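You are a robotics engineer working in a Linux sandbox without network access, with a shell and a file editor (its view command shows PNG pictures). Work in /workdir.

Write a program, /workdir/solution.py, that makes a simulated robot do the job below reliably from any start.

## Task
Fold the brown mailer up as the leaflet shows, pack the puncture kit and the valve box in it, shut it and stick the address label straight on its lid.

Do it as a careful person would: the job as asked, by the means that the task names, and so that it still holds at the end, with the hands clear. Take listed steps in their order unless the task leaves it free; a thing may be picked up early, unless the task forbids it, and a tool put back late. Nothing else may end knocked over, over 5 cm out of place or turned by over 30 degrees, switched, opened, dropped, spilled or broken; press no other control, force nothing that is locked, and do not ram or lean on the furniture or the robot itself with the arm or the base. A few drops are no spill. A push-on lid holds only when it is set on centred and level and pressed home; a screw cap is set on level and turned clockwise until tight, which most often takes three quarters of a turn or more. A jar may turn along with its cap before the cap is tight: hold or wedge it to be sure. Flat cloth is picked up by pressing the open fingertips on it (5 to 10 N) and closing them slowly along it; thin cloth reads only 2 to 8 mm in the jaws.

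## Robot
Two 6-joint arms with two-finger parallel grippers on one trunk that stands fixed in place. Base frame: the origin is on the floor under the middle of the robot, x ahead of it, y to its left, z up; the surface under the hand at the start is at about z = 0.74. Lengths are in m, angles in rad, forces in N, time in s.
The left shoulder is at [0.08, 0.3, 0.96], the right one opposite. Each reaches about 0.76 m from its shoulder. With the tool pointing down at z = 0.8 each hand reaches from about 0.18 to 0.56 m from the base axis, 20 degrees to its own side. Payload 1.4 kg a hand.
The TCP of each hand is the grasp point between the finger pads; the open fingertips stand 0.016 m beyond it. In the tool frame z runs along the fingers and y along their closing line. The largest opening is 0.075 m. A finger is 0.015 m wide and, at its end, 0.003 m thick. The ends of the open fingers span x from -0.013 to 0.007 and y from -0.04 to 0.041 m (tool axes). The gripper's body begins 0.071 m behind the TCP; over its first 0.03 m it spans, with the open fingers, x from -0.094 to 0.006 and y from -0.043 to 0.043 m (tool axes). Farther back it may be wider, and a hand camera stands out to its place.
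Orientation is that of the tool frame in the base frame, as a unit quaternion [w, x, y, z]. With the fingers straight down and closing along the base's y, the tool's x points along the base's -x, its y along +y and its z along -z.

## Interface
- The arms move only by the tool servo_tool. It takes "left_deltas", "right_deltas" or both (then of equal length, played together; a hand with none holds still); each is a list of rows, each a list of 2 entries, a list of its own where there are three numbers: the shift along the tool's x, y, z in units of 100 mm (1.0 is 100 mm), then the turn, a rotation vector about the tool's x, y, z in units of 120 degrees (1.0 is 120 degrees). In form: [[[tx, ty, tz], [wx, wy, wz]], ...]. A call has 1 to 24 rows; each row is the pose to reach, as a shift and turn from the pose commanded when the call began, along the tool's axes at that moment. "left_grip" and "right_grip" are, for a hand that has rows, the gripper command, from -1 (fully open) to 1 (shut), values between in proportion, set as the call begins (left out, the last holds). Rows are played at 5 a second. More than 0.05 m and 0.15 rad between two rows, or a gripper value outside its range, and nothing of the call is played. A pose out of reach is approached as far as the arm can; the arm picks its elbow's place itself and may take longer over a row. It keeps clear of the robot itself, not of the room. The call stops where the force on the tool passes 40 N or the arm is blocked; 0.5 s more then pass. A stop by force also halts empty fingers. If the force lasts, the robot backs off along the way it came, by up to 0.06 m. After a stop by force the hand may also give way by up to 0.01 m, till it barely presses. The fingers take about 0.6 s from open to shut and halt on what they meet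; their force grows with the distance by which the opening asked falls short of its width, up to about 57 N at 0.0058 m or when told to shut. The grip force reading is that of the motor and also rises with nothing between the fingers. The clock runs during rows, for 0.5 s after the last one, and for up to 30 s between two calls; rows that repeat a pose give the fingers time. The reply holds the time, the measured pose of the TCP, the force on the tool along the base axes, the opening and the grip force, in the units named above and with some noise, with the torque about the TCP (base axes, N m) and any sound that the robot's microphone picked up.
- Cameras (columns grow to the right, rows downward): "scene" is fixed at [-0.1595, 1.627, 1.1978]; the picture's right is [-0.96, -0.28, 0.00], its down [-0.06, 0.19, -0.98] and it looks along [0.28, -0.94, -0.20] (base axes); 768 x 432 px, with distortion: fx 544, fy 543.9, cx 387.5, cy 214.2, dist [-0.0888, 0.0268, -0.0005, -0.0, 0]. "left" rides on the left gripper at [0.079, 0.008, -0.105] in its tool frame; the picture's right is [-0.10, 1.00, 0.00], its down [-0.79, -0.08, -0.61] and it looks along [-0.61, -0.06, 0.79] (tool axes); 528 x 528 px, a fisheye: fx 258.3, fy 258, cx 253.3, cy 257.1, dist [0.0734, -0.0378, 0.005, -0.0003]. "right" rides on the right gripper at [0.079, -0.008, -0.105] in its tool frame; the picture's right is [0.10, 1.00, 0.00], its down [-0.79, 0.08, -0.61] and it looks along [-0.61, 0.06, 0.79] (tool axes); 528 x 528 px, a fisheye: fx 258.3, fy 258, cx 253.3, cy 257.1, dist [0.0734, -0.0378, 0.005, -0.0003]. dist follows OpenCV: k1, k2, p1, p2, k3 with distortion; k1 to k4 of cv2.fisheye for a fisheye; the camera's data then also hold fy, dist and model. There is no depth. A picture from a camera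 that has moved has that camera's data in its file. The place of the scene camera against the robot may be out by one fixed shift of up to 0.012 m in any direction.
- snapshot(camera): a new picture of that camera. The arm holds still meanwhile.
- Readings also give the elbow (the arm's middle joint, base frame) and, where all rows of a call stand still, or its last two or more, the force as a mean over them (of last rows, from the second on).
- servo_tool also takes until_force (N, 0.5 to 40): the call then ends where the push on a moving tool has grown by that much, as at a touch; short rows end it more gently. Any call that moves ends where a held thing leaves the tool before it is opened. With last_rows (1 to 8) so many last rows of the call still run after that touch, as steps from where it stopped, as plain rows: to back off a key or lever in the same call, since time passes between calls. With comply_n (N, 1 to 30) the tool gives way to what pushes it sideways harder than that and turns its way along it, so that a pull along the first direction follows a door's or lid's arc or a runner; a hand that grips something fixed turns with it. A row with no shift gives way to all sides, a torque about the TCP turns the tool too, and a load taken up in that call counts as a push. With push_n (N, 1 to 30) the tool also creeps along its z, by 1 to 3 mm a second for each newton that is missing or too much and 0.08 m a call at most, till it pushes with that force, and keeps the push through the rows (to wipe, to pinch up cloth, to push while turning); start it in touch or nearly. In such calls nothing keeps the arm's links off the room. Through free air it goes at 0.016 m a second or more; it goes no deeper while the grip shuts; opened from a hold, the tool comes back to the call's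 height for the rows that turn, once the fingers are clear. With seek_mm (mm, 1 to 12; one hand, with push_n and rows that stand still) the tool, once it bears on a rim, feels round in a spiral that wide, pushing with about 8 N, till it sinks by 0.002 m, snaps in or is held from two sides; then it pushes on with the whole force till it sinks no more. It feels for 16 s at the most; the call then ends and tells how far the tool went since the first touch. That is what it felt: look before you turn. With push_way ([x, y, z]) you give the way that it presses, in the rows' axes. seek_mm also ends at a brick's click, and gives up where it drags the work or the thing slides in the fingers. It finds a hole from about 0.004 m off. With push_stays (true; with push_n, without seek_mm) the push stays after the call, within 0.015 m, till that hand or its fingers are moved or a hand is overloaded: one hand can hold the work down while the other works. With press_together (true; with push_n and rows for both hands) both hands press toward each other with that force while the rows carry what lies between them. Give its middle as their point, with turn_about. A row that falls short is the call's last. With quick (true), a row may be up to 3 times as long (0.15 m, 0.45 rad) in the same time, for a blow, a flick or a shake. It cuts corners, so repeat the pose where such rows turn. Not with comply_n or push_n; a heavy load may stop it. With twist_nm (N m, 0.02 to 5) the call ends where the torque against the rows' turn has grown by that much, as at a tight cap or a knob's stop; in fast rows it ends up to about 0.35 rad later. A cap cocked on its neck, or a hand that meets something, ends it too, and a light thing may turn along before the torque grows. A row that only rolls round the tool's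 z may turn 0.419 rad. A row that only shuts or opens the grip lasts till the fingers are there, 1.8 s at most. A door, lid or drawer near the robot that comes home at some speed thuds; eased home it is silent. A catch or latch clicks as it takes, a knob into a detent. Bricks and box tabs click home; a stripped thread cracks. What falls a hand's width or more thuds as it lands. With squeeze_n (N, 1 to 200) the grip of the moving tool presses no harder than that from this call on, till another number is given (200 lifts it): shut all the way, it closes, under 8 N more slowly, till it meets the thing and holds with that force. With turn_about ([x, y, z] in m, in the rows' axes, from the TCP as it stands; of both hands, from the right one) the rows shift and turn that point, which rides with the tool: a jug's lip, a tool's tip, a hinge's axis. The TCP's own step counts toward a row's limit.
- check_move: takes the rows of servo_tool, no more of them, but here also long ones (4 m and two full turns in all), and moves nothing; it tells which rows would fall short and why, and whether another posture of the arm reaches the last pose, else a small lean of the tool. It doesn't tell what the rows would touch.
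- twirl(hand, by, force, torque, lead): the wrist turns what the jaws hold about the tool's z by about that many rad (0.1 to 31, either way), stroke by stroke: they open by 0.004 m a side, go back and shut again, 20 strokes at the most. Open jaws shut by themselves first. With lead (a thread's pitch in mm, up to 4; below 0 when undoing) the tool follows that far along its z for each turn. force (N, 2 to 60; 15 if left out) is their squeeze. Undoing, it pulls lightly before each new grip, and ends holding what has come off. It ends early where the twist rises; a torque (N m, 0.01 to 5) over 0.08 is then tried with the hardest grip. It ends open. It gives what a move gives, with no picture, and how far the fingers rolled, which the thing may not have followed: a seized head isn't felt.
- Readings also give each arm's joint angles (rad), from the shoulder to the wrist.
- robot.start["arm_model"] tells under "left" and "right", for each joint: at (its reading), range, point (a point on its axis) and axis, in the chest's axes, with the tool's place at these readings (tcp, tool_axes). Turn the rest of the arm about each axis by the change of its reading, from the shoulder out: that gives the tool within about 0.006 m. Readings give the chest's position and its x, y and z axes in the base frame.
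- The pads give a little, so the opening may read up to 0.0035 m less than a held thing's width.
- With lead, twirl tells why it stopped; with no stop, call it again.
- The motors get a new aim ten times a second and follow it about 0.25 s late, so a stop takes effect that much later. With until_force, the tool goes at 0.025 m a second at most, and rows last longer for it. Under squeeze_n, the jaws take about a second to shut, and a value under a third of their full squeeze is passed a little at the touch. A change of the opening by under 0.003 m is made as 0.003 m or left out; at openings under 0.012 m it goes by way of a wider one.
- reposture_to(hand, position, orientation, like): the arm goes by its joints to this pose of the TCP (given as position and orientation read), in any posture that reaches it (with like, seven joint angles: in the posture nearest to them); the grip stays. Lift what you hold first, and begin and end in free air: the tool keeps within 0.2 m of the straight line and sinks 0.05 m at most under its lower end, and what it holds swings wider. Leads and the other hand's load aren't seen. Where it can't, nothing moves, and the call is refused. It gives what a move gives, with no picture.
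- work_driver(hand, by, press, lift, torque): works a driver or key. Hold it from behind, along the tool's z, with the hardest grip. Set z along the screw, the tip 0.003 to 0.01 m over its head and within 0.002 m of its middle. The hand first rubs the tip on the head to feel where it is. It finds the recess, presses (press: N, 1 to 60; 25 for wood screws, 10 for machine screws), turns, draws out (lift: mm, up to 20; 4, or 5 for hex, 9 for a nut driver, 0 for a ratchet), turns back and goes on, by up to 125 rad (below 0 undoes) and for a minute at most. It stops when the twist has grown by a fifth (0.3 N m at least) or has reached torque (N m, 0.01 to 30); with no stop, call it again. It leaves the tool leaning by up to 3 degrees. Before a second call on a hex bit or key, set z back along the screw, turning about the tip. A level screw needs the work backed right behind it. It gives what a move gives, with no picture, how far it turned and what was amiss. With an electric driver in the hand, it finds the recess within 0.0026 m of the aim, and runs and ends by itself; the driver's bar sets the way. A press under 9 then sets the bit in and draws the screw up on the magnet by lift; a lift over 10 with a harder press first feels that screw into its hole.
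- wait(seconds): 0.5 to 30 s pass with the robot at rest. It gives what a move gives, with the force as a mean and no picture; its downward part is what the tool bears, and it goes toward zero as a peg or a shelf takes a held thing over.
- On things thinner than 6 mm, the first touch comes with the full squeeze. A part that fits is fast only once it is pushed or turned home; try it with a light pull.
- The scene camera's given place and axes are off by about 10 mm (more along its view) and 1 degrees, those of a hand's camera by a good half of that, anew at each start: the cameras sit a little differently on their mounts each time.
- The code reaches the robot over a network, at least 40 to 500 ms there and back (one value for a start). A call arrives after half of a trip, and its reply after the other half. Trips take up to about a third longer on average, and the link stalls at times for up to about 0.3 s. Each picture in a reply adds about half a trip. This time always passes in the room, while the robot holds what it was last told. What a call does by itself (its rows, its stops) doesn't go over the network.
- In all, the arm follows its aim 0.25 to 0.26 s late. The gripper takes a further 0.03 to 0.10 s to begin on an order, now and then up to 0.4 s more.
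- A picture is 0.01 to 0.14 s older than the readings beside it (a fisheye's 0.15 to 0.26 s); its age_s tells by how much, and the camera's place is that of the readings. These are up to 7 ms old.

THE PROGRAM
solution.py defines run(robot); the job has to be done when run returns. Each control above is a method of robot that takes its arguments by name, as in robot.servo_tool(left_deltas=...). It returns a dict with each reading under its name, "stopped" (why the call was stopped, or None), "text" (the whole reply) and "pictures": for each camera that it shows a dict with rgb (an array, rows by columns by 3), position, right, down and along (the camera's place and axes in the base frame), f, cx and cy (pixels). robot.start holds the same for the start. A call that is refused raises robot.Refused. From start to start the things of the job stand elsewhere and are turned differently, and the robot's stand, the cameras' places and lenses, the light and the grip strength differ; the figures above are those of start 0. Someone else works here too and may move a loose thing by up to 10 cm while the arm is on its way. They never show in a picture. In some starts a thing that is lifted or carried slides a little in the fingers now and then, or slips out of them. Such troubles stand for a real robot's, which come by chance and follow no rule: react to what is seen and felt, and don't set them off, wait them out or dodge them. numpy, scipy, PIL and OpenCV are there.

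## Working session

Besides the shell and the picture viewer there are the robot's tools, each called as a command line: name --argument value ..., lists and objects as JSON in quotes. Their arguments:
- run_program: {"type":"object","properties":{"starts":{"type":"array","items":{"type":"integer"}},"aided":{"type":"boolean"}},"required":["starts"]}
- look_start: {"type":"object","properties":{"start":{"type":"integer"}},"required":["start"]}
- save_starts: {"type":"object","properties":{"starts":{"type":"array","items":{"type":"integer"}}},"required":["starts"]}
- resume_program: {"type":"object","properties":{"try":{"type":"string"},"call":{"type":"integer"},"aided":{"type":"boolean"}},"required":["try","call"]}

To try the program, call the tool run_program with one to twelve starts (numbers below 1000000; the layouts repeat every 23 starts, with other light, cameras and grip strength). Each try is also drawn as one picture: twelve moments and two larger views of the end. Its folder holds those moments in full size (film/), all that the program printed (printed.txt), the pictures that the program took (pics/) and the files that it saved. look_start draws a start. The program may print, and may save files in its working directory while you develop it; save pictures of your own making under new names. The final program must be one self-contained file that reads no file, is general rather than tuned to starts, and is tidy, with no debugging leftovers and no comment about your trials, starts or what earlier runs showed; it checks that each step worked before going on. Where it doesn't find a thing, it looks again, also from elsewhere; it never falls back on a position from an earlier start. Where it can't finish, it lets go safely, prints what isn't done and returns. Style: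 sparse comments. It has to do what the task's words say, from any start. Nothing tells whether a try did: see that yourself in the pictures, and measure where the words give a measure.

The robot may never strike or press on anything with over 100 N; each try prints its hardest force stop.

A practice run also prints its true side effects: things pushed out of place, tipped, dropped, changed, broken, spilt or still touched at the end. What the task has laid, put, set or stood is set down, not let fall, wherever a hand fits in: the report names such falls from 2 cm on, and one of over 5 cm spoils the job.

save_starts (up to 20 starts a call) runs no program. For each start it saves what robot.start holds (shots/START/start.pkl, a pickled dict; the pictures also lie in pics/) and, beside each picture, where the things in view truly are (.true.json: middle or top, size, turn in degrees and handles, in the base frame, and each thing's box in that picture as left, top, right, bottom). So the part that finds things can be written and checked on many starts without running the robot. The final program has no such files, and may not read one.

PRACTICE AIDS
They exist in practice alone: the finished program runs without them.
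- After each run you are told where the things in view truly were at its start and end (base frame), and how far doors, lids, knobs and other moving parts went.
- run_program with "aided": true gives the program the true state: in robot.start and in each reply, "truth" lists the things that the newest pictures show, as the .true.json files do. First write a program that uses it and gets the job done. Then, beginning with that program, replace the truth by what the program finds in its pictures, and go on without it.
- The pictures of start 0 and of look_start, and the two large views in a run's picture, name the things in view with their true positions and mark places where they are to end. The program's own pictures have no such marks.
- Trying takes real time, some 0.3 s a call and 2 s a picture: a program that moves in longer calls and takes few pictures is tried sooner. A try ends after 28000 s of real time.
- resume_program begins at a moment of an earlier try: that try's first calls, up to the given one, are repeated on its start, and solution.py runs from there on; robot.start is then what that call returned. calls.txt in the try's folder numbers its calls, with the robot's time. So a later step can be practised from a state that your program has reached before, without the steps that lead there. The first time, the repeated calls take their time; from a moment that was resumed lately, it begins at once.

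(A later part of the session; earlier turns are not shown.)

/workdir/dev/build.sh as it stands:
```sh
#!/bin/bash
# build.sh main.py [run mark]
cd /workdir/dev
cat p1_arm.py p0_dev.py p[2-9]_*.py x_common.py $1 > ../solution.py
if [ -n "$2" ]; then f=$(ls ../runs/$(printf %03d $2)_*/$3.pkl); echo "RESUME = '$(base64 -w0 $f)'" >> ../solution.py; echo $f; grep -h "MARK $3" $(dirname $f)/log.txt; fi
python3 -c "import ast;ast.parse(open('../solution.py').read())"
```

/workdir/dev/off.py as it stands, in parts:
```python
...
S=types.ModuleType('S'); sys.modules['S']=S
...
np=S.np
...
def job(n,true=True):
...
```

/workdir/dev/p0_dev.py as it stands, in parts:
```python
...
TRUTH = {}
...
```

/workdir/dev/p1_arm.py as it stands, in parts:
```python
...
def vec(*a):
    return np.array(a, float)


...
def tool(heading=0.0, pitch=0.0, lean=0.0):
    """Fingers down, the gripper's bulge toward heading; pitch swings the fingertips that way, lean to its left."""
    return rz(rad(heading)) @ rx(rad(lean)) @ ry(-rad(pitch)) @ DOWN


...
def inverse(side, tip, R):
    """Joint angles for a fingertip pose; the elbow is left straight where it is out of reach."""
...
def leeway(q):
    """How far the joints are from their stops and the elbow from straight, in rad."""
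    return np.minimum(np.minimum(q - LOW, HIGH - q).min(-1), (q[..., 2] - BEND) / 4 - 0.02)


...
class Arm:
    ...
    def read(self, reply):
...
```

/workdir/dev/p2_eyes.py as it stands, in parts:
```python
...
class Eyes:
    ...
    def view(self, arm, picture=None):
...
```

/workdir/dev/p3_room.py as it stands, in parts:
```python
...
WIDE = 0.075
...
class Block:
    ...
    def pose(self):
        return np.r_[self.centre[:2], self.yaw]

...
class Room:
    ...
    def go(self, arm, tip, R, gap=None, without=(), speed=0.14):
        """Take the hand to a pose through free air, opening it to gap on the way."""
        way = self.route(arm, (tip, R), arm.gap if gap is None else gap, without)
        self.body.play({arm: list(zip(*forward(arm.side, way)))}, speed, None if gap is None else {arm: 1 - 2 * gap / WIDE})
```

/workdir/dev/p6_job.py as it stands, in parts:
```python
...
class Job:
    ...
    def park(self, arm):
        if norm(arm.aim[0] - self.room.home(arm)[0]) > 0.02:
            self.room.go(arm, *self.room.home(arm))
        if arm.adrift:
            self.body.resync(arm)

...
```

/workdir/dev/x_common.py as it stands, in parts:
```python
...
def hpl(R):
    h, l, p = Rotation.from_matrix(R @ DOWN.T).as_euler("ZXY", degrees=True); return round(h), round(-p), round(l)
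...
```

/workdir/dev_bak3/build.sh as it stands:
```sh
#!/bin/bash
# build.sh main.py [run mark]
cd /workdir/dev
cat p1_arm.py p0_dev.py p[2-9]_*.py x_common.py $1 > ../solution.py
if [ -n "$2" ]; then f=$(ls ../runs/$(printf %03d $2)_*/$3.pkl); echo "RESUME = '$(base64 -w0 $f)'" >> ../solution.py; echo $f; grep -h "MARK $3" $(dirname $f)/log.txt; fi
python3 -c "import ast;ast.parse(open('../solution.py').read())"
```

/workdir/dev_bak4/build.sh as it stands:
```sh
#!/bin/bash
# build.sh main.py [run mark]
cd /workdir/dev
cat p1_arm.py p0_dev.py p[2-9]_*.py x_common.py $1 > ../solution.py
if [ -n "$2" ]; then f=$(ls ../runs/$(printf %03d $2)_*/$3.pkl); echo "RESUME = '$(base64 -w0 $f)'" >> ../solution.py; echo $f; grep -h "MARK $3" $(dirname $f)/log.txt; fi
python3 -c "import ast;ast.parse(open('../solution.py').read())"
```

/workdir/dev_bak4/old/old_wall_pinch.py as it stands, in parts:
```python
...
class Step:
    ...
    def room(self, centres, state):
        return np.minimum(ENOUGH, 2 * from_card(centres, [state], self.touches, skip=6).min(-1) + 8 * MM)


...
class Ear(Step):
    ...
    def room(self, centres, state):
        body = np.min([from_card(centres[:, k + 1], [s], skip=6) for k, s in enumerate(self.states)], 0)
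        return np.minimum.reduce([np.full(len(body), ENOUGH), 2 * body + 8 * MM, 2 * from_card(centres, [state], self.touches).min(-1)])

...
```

View /workdir/tmp/a.png

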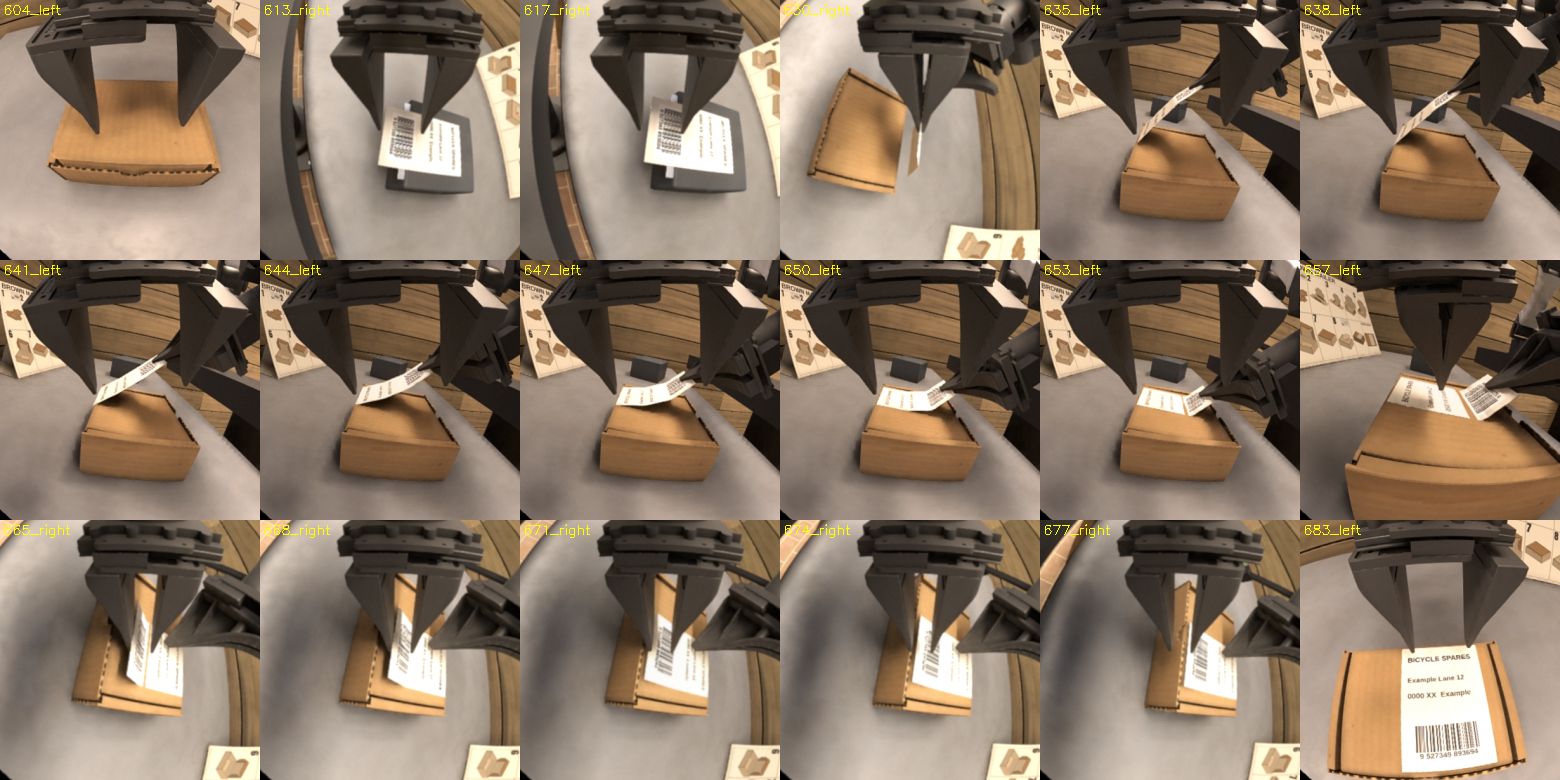

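View /workdir/runs/059_start13/film.png

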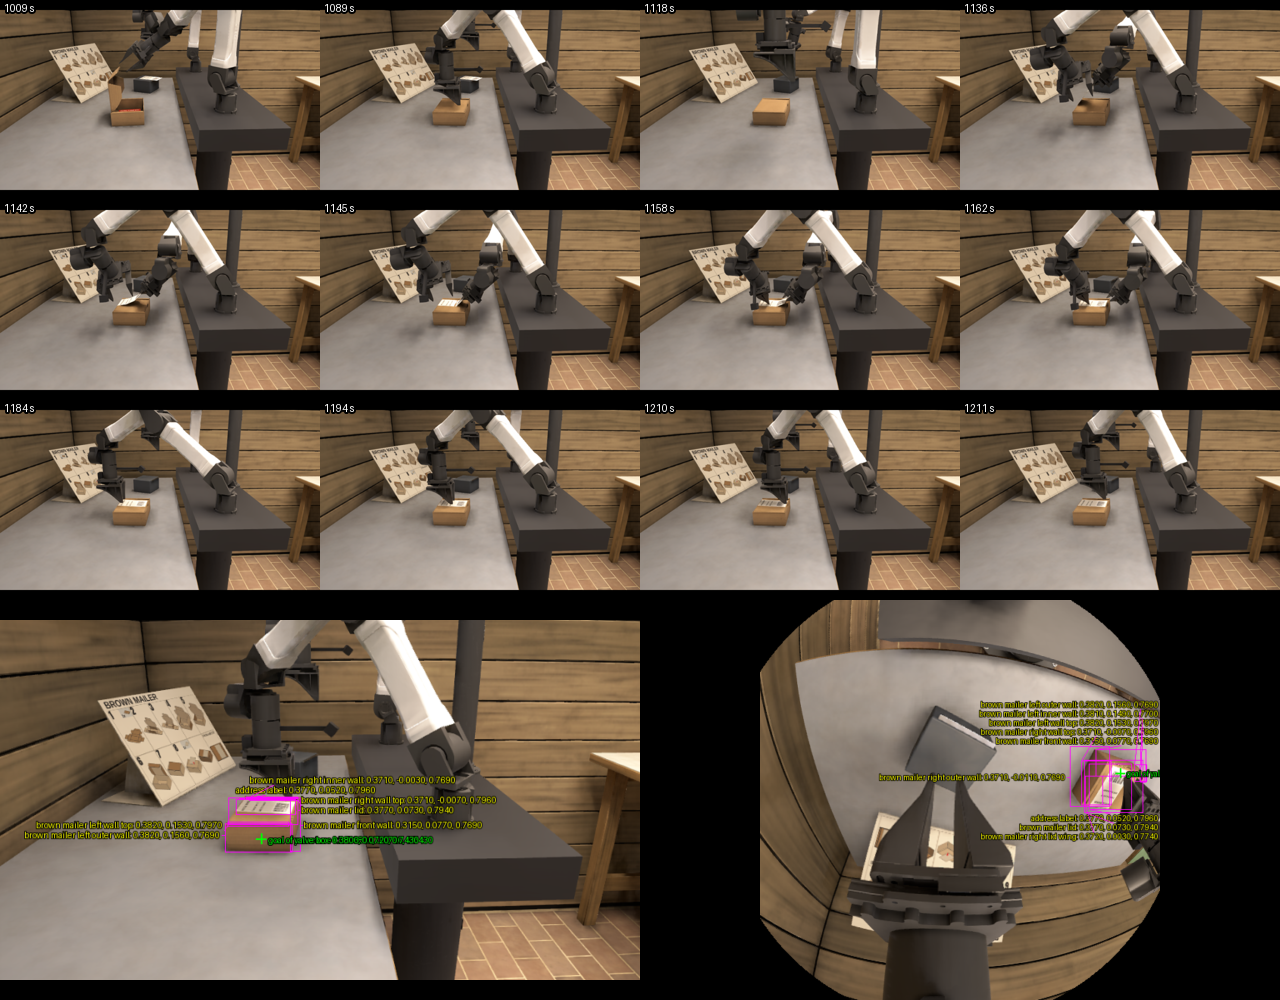

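```bash
cd /workdir/dev; cat > e17.py <<'E'
def main():
    views = [E.view(a, B.robot.start['pictures'][a.name]) for a in B.arms]
    for a in B.arms: J.park(a)
    for a in B.arms:
        s = a.side
        for x, y, z, h, p in ((0.33, 0.33, 1.03, 0, 5), (0.42, 0.2, 1.04, -20, 30), (0.36, 0.05, 1.02, -35, 5)):
            J.room.go(a, vec(x, s * y, z), tool(s * h, p), WIDE, speed=0.2)
            views.append(E.view(a))
        J.park(a)
    B.robot.snapshot(camera="scene")
    B.robot = None
    import sys, types
    m = sys.modules.setdefault(Job.__module__, types.ModuleType(Job.__module__))
    for k, v in list(globals().items()):
        if isinstance(v, type) and not hasattr(m, k): setattr(m, k, v)
    for v in views: v.rgb = v.rgb.astype(np.float16); del v.light, v.brown
    pickle.dump((views, J, TRUTH), open("survey.pkl", "wb"))
E
./build.sh e17.py; cat > /workdir/tmp/t1.py <<'E'
exec(open('/workdir/dev/off.py').read())
for n in range(20):
    J,T=job(n); print(n,[np.round(a.tip,2).tolist()+[S.hpl(a.pose[1])] for a in J.body.arms])
for x, y, z, h, p in ((0.33, 0.33, 1.03, 0, 5), (0.42, 0.2, 1.04, -20, 30), (0.36, 0.05, 1.02, -35, 5)): print(S.leeway(S.inverse(1,S.vec(x,y,z),S.tool(h,p))))
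E
python3 /workdir/tmp/t1.py
```

```text
0 [[0.35, 0.3, 0.94, (0, -1, 0)], [0.27, -0.03, 0.93, (0, -1, -1)]]
1 [[0.31, 0.24, 1.01, (0, 0, 1)], [0.32, -0.09, 0.93, (0, -1, 0)]]
2 [[0.23, 0.6, 0.93, (0, -1, 0)], [0.27, 0.0, 0.93, (0, -1, -1)]]
3 [[0.25, 0.09, 0.99, (0, -1, 0)], [0.3, -0.14, 0.98, (0, -1, 0)]]
4 [[0.32, 0.22, 0.93, (0, -1, 0)], [0.32, -0.08, 0.93, (0, -1, -1)]]
5 [[0.32, 0.22, 0.93, (0, -1, 0)], [0.27, -0.04, 0.93, (0, 0, -1)]]
6 [[0.27, 0.29, 0.96, (0, -1, -1)], [0.27, 0.0, 0.93, (0, -1, -2)]]
7 [[0.37, 0.22, 0.93, (0, -1, 1)], [0.26, -0.06, 0.98, (0, -1, 0)]]
8 [[0.3, 0.26, 0.96, (0, -1, 0)], [0.27, -0.04, 0.97, (0, 0, -1)]]
9 [[0.31, 0.24, 0.93, (0, -1, 0)], [0.27, -0.04, 0.93, (0, 0, -1)]]
10 [[0.34, 0.2, 0.93, (0, -1, 0)], [0.32, -0.09, 0.93, (0, -1, 0)]]
11 [[0.27, 0.19, 0.99, (0, -1, 0)], [0.27, -0.05, 0.93, (0, -1, 0)]]
12 [[0.31, 0.11, 0.93, (0, -1, 0)], [0.33, -0.21, 0.96, (0, -1, 0)]]
13 [[0.32, 0.24, 0.94, (0, -1, 0)], [0.31, -0.12, 0.93, (0, -1, 0)]]
14 [[0.32, 0.34, 0.98, (-1, -1, 0)], [0.27, 0.0, 0.93, (0, -1, -1)]]
15 [[0.36, 0.26, 0.93, (0, -1, 1)], [0.32, -0.09, 0.93, (0, 0, -1)]]
16 [[0.26, 0.08, 0.98, (0, -1, 0)], [0.3, -0.13, 0.94, (0, -1, 0)]]
17 [[0.32, 0.36, 0.96, (-1, -1, -1)], [0.27, 0.02, 0.93, (0, 0, -1)]]
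18 [[0.32, 0.31, 1.01, (-1, -1, 0)], [0.27, -0.01, 0.93, (0, 0, -1)]]
19 [[0.32, 0.23, 0.94, (0, -1, 1)], [0.26, -0.07, 1.0, (0, -1, 0)]]
0.02213082985283732
0.2937342972455734
-0.1838368536495294
```

```bash
cd /workdir/dev && ls -la && wc -l *.py && cat build.sh && cat p0_dev.py && cat p1_arm.py
```

```text
total 184
drwxr-xr-x  3 agent agent  4096 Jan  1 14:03 .
drwxr-xr-x 12 agent agent  4096 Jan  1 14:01 ..
-rwxr-xr-x  1 agent agent   363 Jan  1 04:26 build.sh
-rw-r--r--  1 agent agent  3042 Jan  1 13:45 e15.py
-rw-r--r--  1 agent agent  2182 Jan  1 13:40 e16.py
-rw-r--r--  1 agent agent   808 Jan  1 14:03 e17.py
-rwxr-xr-x  1 agent agent   372 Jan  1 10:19 ev.sh
-rw-r--r--  1 agent agent  1236 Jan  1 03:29 fitarm.py
-rw-r--r--  1 agent agent  2723 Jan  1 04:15 fitcol.py
-rw-r--r--  1 agent agent  2232 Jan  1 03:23 geo.py
-rw-r--r--  1 agent agent  1383 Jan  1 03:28 lay.py
-rwxr-xr-x  1 agent agent   269 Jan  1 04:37 lg.sh
-rw-r--r--  1 agent agent  1096 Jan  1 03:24 meas.py
-rw-r--r--  1 agent agent  1990 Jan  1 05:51 off.py
drwxr-xr-x  2 agent agent  4096 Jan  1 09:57 old
-rw-r--r--  1 agent agent  2701 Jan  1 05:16 p0_dev.py
-rw-r--r--  1 agent agent 14052 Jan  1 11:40 p1_arm.py
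-rw-r--r--  1 agent agent 15059 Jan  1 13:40 p2_eyes.py
-rw-r--r--  1 agent agent 10491 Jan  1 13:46 p3_room.py
-rw-r--r--  1 agent agent 10676 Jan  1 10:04 p4_plan.py
-rw-r--r--  1 agent agent 30455 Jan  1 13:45 p5_steps.py
-rw-r--r--  1 agent agent  6020 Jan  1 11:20 p6_job.py
-rw-r--r--  1 agent agent  1058 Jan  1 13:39 pics.py
-rw-r--r--  1 agent agent  1011 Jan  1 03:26 show.py
-rw-r--r--  1 agent agent  4652 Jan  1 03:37 vis0.py
-rw-r--r--  1 agent agent  4816 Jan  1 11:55 x_common.py
    32 e15.py
    38 e16.py
    17 e17.py
    22 fitarm.py
    53 fitcol.py
    45 geo.py
    23 lay.py
    22 meas.py
    36 off.py
    48 p0_dev.py
   350 p1_arm.py
   307 p2_eyes.py
   202 p3_room.py
   219 p4_plan.py
   603 p5_steps.py
   138 p6_job.py
    13 pics.py
    18 show.py
    66 vis0.py
    82 x_common.py
  2334 total
#!/bin/bash
# build.sh main.py [run mark]
cd /workdir/dev
cat p1_arm.py p0_dev.py p[2-9]_*.py x_common.py $1 > ../solution.py
if [ -n "$2" ]; then f=$(ls ../runs/$(printf %03d $2)_*/$3.pkl); echo "RESUME = '$(base64 -w0 $f)'" >> ../solution.py; echo $f; grep -h "MARK $3" $(dirname $f)/log.txt; fi
python3 -c "import ast;ast.parse(open('../solution.py').read())"


# DEV-ONLY helpers
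import pickle, time
np.set_printoptions(precision=1, suppress=True, linewidth=220)
LOG = open("log.txt", "w")
REC = []
TRUTH = {}
CALLS = [0]
def log(*a): print(*a, file=LOG, flush=True)
def trace(body, arms):
    r = body.reply
    sh = E.shape if "E" in globals() else None
    for arm in arms:
        p, R = arm.pose
        RM = rz(E.x[2])
        log(CALLS[0], arm.name[0], RM.T @ (p - [E.x[0], E.x[1], TABLE]) * 1e3, "e", RM.T @ (p - arm.aim[0]) * 1e3, "F", np.round(RM.T @ arm.force), "g %.1f/%.0f" % (arm.gap * 1e3, r[arm.name + "_grasp_force"]), ("w" + str(deg(RM.T @ rotvec(R @ arm.aim[1].T)))) if norm(rotvec(R @ arm.aim[1].T)) > 0.025 else "", angles(r) if arm is arms[-1] else "")
        REC.append((CALLS[0], arm.name, inverse(arm.side, *arm.command), arm.q.copy(), arm.way.copy(), arm.lead.copy(), arm.push.copy(), arm.force.copy()))
    extra = [l for l in r["text"].split("\n") if not l.startswith(("time_s", "left_", "right_", "chest", "left joints", "stops so far", "right joints", "head pan"))]
    if extra or r["stopped"]: log("   !!", r["stopped"], extra)
TNAME = {"front wall": "front", "back wall": "back", "lid": "lid", "tuck flap": "tuck"}
for s_, e_ in (("right", "_r"), ("left", "_l")):
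    for a_, b_ in (("front ear", "front_ear"), ("back ear", "back_ear"), ("outer wall", "outer"), ("wall top", "top"), ("inner wall", "inner"), ("lid wing", "wing")): TNAME[s_ + " " + a_] = b_ + e_
LASTT = {}
def angles(r):
    out = []
    for t in r.get("truth") or []:
        if t["name"][13:] in TNAME:
            k, v = TNAME[t["name"][13:]], round(t["now"])
            if abs(LASTT.get(k, 0) - v) >= 1: out.append(f"{k}={v}"); LASTT[k] = v
        elif t["name"] in ("brown mailer", "puncture kit", "valve box", "address label"):
            v = (round(t["centre"][0] * 1e3), round(t["centre"][1] * 1e3), round(t["centre"][2] * 1e3), round(t["yaw"]), t["tilt"])
            if LASTT.get(t["name"]) != v: out.append(f"{t['name'].split()[-1]}={v}"); LASTT[t["name"]] = v
    return " ".join(out)
class Spy:
    def __init__(s, robot):
        s.robot = robot; s.start = robot.start; s.Refused = robot.Refused; s.note(robot.start)
    def note(s, r):
        for t in r.get("truth") or []: TRUTH[TNAME.get(t["name"][13:], t["name"]) if t["name"].startswith("brown") else t["name"]] = t
    def __getattr__(s, name):
        def call(**kw):
            r = getattr(s.robot, name)(**kw); CALLS[0] += 1; s.note(r)
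            if name == "snapshot":
                log(CALLS[0], "snap", kw["camera"], angles(r))
            return r
        return call
def true_pose():
    t = TRUTH["brown mailer"]; return vec(t["centre"][0], t["centre"][1], rad(t["yaw"]))
"""Fold the mailer, pack it, shut it and label it."""
from collections import namedtuple
from functools import partial
from heapq import heappop, heappush
from itertools import product

import cv2
import numpy as np
from scipy.ndimage import map_coordinates
from scipy.sparse import coo_matrix
from scipy.sparse.csgraph import dijkstra
from scipy.spatial.transform import Rotation

MM = 1e-3
TABLE = 0.74
HANDS = ("left", "right")
UP = np.array([0.0, 0.0, 1.0])
DOWN = np.diag([-1.0, 1.0, -1.0])
SLACK = np.zeros((2, 3))


class Snag(Exception):
    """A move didn't go as planned."""


class GiveUp(Exception):
    """The job can't be finished."""


def vec(*a):
    return np.array(a, float)


def norm(v):
    return np.linalg.norm(v, axis=-1)


def unit(v):
    return v / np.maximum(norm(v), 1e-12)[..., None]


def about(k, angle):
    """Rotation matrices about axis k, for one angle or an array of them."""
    i, j = (k + 1) % 3, (k + 2) % 3
    R = np.zeros(np.shape(angle) + (3, 3))
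    R[..., k, k] = 1
    R[..., i, i] = R[..., j, j] = np.cos(angle)
    R[..., j, i] = np.sin(angle)
    R[..., i, j] = -R[..., j, i]
    return R


rx, ry, rz = (partial(about, k) for k in range(3))


def apply(R, v):
    return (R @ v[..., None])[..., 0]


def rot(w):
    return cv2.Rodrigues(np.asarray(w, float))[0]


def rotvec(R):
    return Rotation.from_matrix(R).as_rotvec()


rad, deg = np.radians, np.degrees


def wrench(force, at=(0, 0, 0)):
    """A force, and its torque about the point from which at is measured."""
    return np.array([force, np.cross(at, force)], float)


def tool(heading=0.0, pitch=0.0, lean=0.0):
    """Fingers down, the gripper's bulge toward heading; pitch swings the fingertips that way, lean to its left."""
    return rz(rad(heading)) @ rx(rad(lean)) @ ry(-rad(pitch)) @ DOWN


# ---------------------------------------------------------------- arms

UPPER, FORE, BEND, WRIST = 0.264, 0.25224, 0.24017, 0.0739
TIP = vec(0, 0, 0.016)
HAND = vec(0.044, 0, 0.1666) + TIP
LOW = vec(-2.58, -1.535, 0.035, -1.535, 0.035, -2.059)
HIGH = vec(3.02, 2.059, 3.054, 1.535, 3.106, 2.059)
STIFFNESS = vec(80, 80, 80, 14, 20, 10)
# The give beyond the motors, which the readings don't show.
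FLEX = vec(1.3, 1.3, 2, 13, 15, 10) * 1e-3
FRICTION = vec(4.2, 12, 10, 6.5, 5.5, 6) * 1e-3
# Per arm: joint offsets, sag, backlash, camera shift, camera turn.
CAL_MEAN = np.r_[np.zeros(6), FLEX, 3e-3, 1e-3, 1e-3, 3e-3, 2e-3, 7e-3, np.zeros(6)]
CAL_SD = np.r_[[0.03] * 6, 1e-5, 1e-3, 2e-3, 8e-3, 0.01, 6e-3, [2e-3] * 5, 3e-3, [3.5e-3] * 3, [7e-3] * 3]


def foot(side):
    return vec(0.06, 0.3 * side, 0.96)


def chain(side, q):
    """A point on each joint's axis, the axes, and the tool's orientation; side is 1 (left) or -1 (right)."""
    Z = rz(-side * q[..., 0])
    shoulder = foot(side) + 0.02 * Z[..., 0]
    elbow = shoulder + UPPER * (Z @ ry(q[..., 1]))[..., 2]
    knuckle = elbow + FORE * (Z @ ry(q[..., 1] + q[..., 2] - BEND))[..., 2]
    A = Z @ ry(q[..., 1] + q[..., 2] + q[..., 3])
    wrist = knuckle + WRIST * A[..., 2]
    R = A @ rx(-side * (q[..., 4] - np.pi / 2)) @ rz(-side * q[..., 5])
    points = np.stack([shoulder - 0.02 * Z[..., 0], shoulder, elbow, knuckle, wrist, wrist], -2)
    return points, np.stack([-side * Z[..., 2], Z[..., 1], Z[..., 1], Z[..., 1], -side * A[..., 0], -side * R[..., 2]], -2), R


def forward(side, q):
    """Fingertip pose for joint angles q."""
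    points, _, R = chain(side, q)
    return points[..., 5, :] + R @ HAND, R


def inverse(side, tip, R):
    """Joint angles for a fingertip pose; the elbow is left straight where it is out of reach."""
    w = tip - R @ HAND - foot(side)
    heading = np.arctan2(w[..., 1], w[..., 0])
    B = rz(-heading) @ R
    c = np.arctan2(B[..., 0, 2], B[..., 2, 2]) % (2 * np.pi)
    C = ry(-c) @ B
    r, z = norm(w[..., :2]) - 0.02 - WRIST * np.sin(c), w[..., 2] - WRIST * np.cos(c)
    e = np.arccos(np.clip((r * r + z * z - UPPER ** 2 - FORE ** 2) / (2 * UPPER * FORE), -1, 1))
    a = np.arctan2(r, z) - np.arctan2(FORE * np.sin(e), UPPER + FORE * np.cos(e))
    return np.stack([-side * heading, a, e + BEND, c - a - e - BEND,
                     np.pi / 2 - side * np.arctan2(-C[..., 1, 2], C[..., 2, 2]),
                     -side * np.arctan2(-C[..., 0, 1], C[..., 0, 0])], -1)


def leeway(q):
    """How far the joints are from their stops and the elbow from straight, in rad."""
    return np.minimum(np.minimum(q - LOW, HIGH - q).min(-1), (q[..., 2] - BEND) / 4 - 0.02)


def joint_axes(side, q):
    return chain(side, q)[:2]


def jacobian(side, q, point):
    points, axes = joint_axes(side, q)
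    return np.cross(axes, point - points).T


def joint_loads(side, q, push):
    points, axes, R = chain(side, q)
    lever = (points[..., 5, :] + R @ HAND)[..., None, :] - points
    return (axes * (np.cross(lever, push[..., :1, :]) + push[..., 1:, :])).sum(-1)


def gravity_torque(side, q):
    points, axes = joint_axes(side, q)
    tip, R = forward(side, q)
    centres = [(points[k] + points[k + 1]) / 2 for k in (1, 2, 3)] + [points[4], tip + R @ vec(-0.044, 0, -0.126)]
    torque = np.zeros(6)
    for k, (mass, centre) in enumerate(zip((1.47, 0.98, 0.47, 0.4, 0.8), centres)):
        torque[:k + 2] += 9.81 * mass * np.cross(axes, centre - points)[:k + 2, 2]
    return torque


class Arm:
    def __init__(self, name, start):
        self.name, self.side = name, 1 if name == "left" else -1
        self.cal = CAL_MEAN.copy()
        self.way = np.zeros(6)
        self.bias = np.zeros(6)
        self.lead = np.zeros(6)
        self.push, self.load = SLACK, np.zeros(6)
        self.grip, self.adrift = -1.0, False
        model, picture = start["arm_model"][name], start["pictures"][name]
        R = Rotation.from_matrix(np.array(model["tool_axes"]).T).as_matrix()
        tip = np.array(model["tcp"]) + vec(0, 0, 0.96) + R @ TIP
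        self.command = tip, R
        self.q = inverse(self.side, tip, R)
        self.aim = self.command
        view = View(picture)
        self.mount = R.T @ (view.p - tip), R.T @ view.R
        self.read(start)

    def read(self, reply):
        q = np.array(reply[self.name + "_joint angles"])[[0, 1, 3, 4, 5, 6]]
        tip, R = forward(self.side, q)
        tcp = tip - R @ TIP
        J = jacobian(self.side, q, tcp)
        q = q + J.T @ np.linalg.solve(J @ J.T + 0.02 * np.eye(3), np.array(reply[self.name + "_position"]) - tcp)
        step = q - self.q
        self.way = np.clip(self.way + np.where(np.abs(step) > 0.0015, step / 0.005, 0), -1, 1)
        self.q = q
        self.gap = reply[self.name + "_finger_gap"]
        self.force = np.array(reply[self.name + "_force"])

    def slack(self, q, way, cal=None):
        """True joint angles less those read."""
        cal = self.cal if cal is None else cal
        return cal[:6] - cal[6:12] * gravity_torque(self.side, q) - cal[12:18] * way

    @property
    def pose(self):
        return forward(self.side, self.q + self.slack(self.q, self.way) - FLEX * self.load)

    @property
    def tip(self):
        return self.pose[0]

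    def reaches(self, tip, R, margin=0.1):
        return leeway(inverse(self.side, tip, R)) > margin

    def joints_for(self, tip, R):
        q = inverse(self.side, tip, R)
        if leeway(q) < -0.019:
            raise Snag(f"the {self.name} hand can't reach {np.round(tip, 3)}")
        return q - self.slack(q, 0)

    def commands(self, poses, pushes):
        """Commanded poses that make the soft, sticky joints follow the given true poses."""
        wanted = [self.joints_for(*self.aim)] + [self.joints_for(*pose) for pose in poses]
        out = []
        for k, (pose, push) in enumerate(zip(poses, pushes), 1):
            self.lead = np.clip(self.lead + (wanted[k] - wanted[k - 1]) / 0.001, -1, 1)
            self.load = joint_loads(self.side, wanted[k], push)
            q = wanted[k] + self.lead * (0.9 * FRICTION + self.cal[12:18]) + self.bias + self.load * (1 / STIFFNESS + FLEX)
            out.append(np.clip(q, LOW + 0.004, HIGH - 0.004))
        self.aim, self.push = poses[-1], pushes[-1]
        return [forward(self.side, q) for q in out]

    def rows(self, commands):
        tip0, R0 = self.command
        tcp0 = tip0 - R0 @ TIP
        return [[list(R0.T @ (tip - R @ TIP - tcp0) / 0.1), list(rotvec(R0.T @ R) / rad(120))] for tip, R in commands]

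    def shortfall(self, way):
        """The further force along way that would bring the fingertip to its aim."""
        give = ((jacobian(self.side, self.q, self.aim[0]).T @ way) ** 2 / STIFFNESS).sum()
        return (self.aim[0] - self.tip) @ way / give

    def miss(self):
        """Joint angles still to go to the aim."""
        return self.joints_for(*self.aim) + self.cal[12:18] * self.way - self.q


def resample(tracks, speed, rest=1):
    """Equal-length tracks of (tip, R, push) waypoints, cut into rows that ease in and out."""
    spans = np.full(len(tracks[0]) - 1, 1e-3)
    for track in tracks:
        for k, (a, b) in enumerate(zip(track, track[1:])):
            spans[k] = max(spans[k], norm(b[0] - a[0]) / (speed / 5), norm(rotvec(a[1].T @ b[1])) / min(speed + 0.03, 0.11),
                           norm(b[2] - a[2]) @ vec(0.4, 5))
    marks = np.r_[0, np.cumsum(spans)]
    ramp = min(speed / 0.03, marks[-1] ** 0.5)
    count = int(np.ceil(marks[-1] + ramp))
    pace = np.minimum(1, np.minimum(np.arange(count) + 1, count - np.arange(count)) / (ramp + 1))
    along = np.r_[np.cumsum(pace) / pace.sum() * marks[-1], [marks[-1]] * rest]
    out = []
    for track in tracks:
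        rows = []
        for s in along:
            k = min(np.searchsorted(marks, s, side="right") - 1, len(spans) - 1)
            t, a, b = (s - marks[k]) / spans[k], track[k], track[k + 1]
            rows.append((a[0] + t * (b[0] - a[0]), a[1] @ rot(t * rotvec(a[1].T @ b[1])), a[2] + t * (b[2] - a[2])))
        out.append(rows)
    return out


class Body:
    """Both arms, moved in true fingertip poses."""

    def __init__(self, robot):
        self.robot = robot
        self.left, self.right = self.arms = [Arm(name, robot.start) for name in HANDS]
        self.reply, self.clicks = robot.start, 0

    def take(self, reply):
        for arm in self.arms:
            arm.read(reply)
        self.reply = reply
        self.clicks += reply["text"].count("click")

    def play(self, paths, speed=0.12, grips=None, rest=1, **options):
        """paths: arm -> waypoints (tip, R[, push]); a push is the wrench that the fingertip is to exert."""
        arms = list(paths)
        tracks = [[(*arm.aim, arm.push)] + [(w[0], w[1], w[2] if len(w) > 2 else SLACK) for w in paths[arm]]
                  for arm in arms]
        commands = {arm: arm.commands([r[:2] for r in rows], [r[2] for r in rows])
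                    for arm, rows in zip(arms, resample(tracks, speed, rest))}
        for arm, grip in (grips or {}).items():
            arm.grip = float(np.clip(grip, -1, 1))
        return self.send(commands, **options)

    def send(self, commands, **options):
        count = len(next(iter(commands.values())))
        for part in np.array_split(np.arange(count), -(-count // 24)):
            call = dict(options)
            for arm, poses in commands.items():
                call[arm.name + "_deltas"] = arm.rows([poses[k] for k in part])
                call[arm.name + "_grip"] = arm.grip
                arm.command = poses[part[-1]]
            self.take(self.robot.servo_tool(**call))
            trace(self, list(commands))  # DEV
            if self.reply["stopped"] or "out of reach" in self.reply["text"]:
                for arm in self.arms if self.reply["stopped"] else commands:
                    self.lost(arm)
                if "left the tool" in self.reply["text"]: log("   slip ignored"); return  # DEV
                raise Snag(self.reply["stopped"] or "out of reach")

    def lost(self, arm):
        """After a call that was cut short, take the command to lie where the arm is."""
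        arm.command = forward(arm.side, arm.q)
        arm.push, arm.load, arm.lead = SLACK, np.zeros(6), np.zeros(6)
        arm.aim, arm.adrift = arm.pose, arm.adrift or not self.reply["stopped"]

    def resync(self, arm):
        """In free air: make the robot's commanded pose the one that is reckoned with here."""
        tip, R = arm.command = forward(arm.side, arm.q)
        self.take(self.robot.reposture_to(hand=arm.name, position=list(tip - R @ TIP), like=self.reply[arm.name + "_joint angles"],
                                          orientation=list(np.roll(Rotation.from_matrix(R).as_quat(), 1))))
        arm.aim, arm.bias, arm.adrift = arm.pose, np.zeros(6), False

    def move(self, arm, tip, R=None, push=(0, 0, 0), grip=None, **options):
        R = arm.aim[1] if R is None else R
        return self.play({arm: [(tip, R, wrench(push))]}, grips=None if grip is None else {arm: grip}, **options)

    def shift(self, arm, by, **options):
        return self.move(arm, arm.aim[0] + by, **options)

    def settle(self, *arms, within=2.5 * MM, tries=2):
        """In free air: nudge each joint on through its friction till the fingertip is at its aim."""
        for _ in range(tries):
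            commands = {}
            for arm in arms:
                if norm(arm.tip - arm.aim[0]) < within:
                    continue
                miss = arm.miss()
                moving = np.abs(miss) > 0.0012
                onward = moving & (np.sign(miss) == np.sign(arm.lead))
                arm.bias = np.clip(arm.bias + np.where(onward, 0.8, 0.4 * moving) * miss, -0.012, 0.012)
                arm.lead = np.where(moving, np.sign(miss), arm.lead)
                commands[arm] = arm.commands([arm.aim], [arm.push]) * 2
            if not commands:
                break
            self.send(commands)

    def rebase(self, arm, cal):
        """A new calibration; the aim is renamed so that the arm stays put."""
        q = arm.joints_for(*arm.aim)
        arm.cal = cal
        arm.aim = forward(arm.side, q + arm.slack(q, 0))
```

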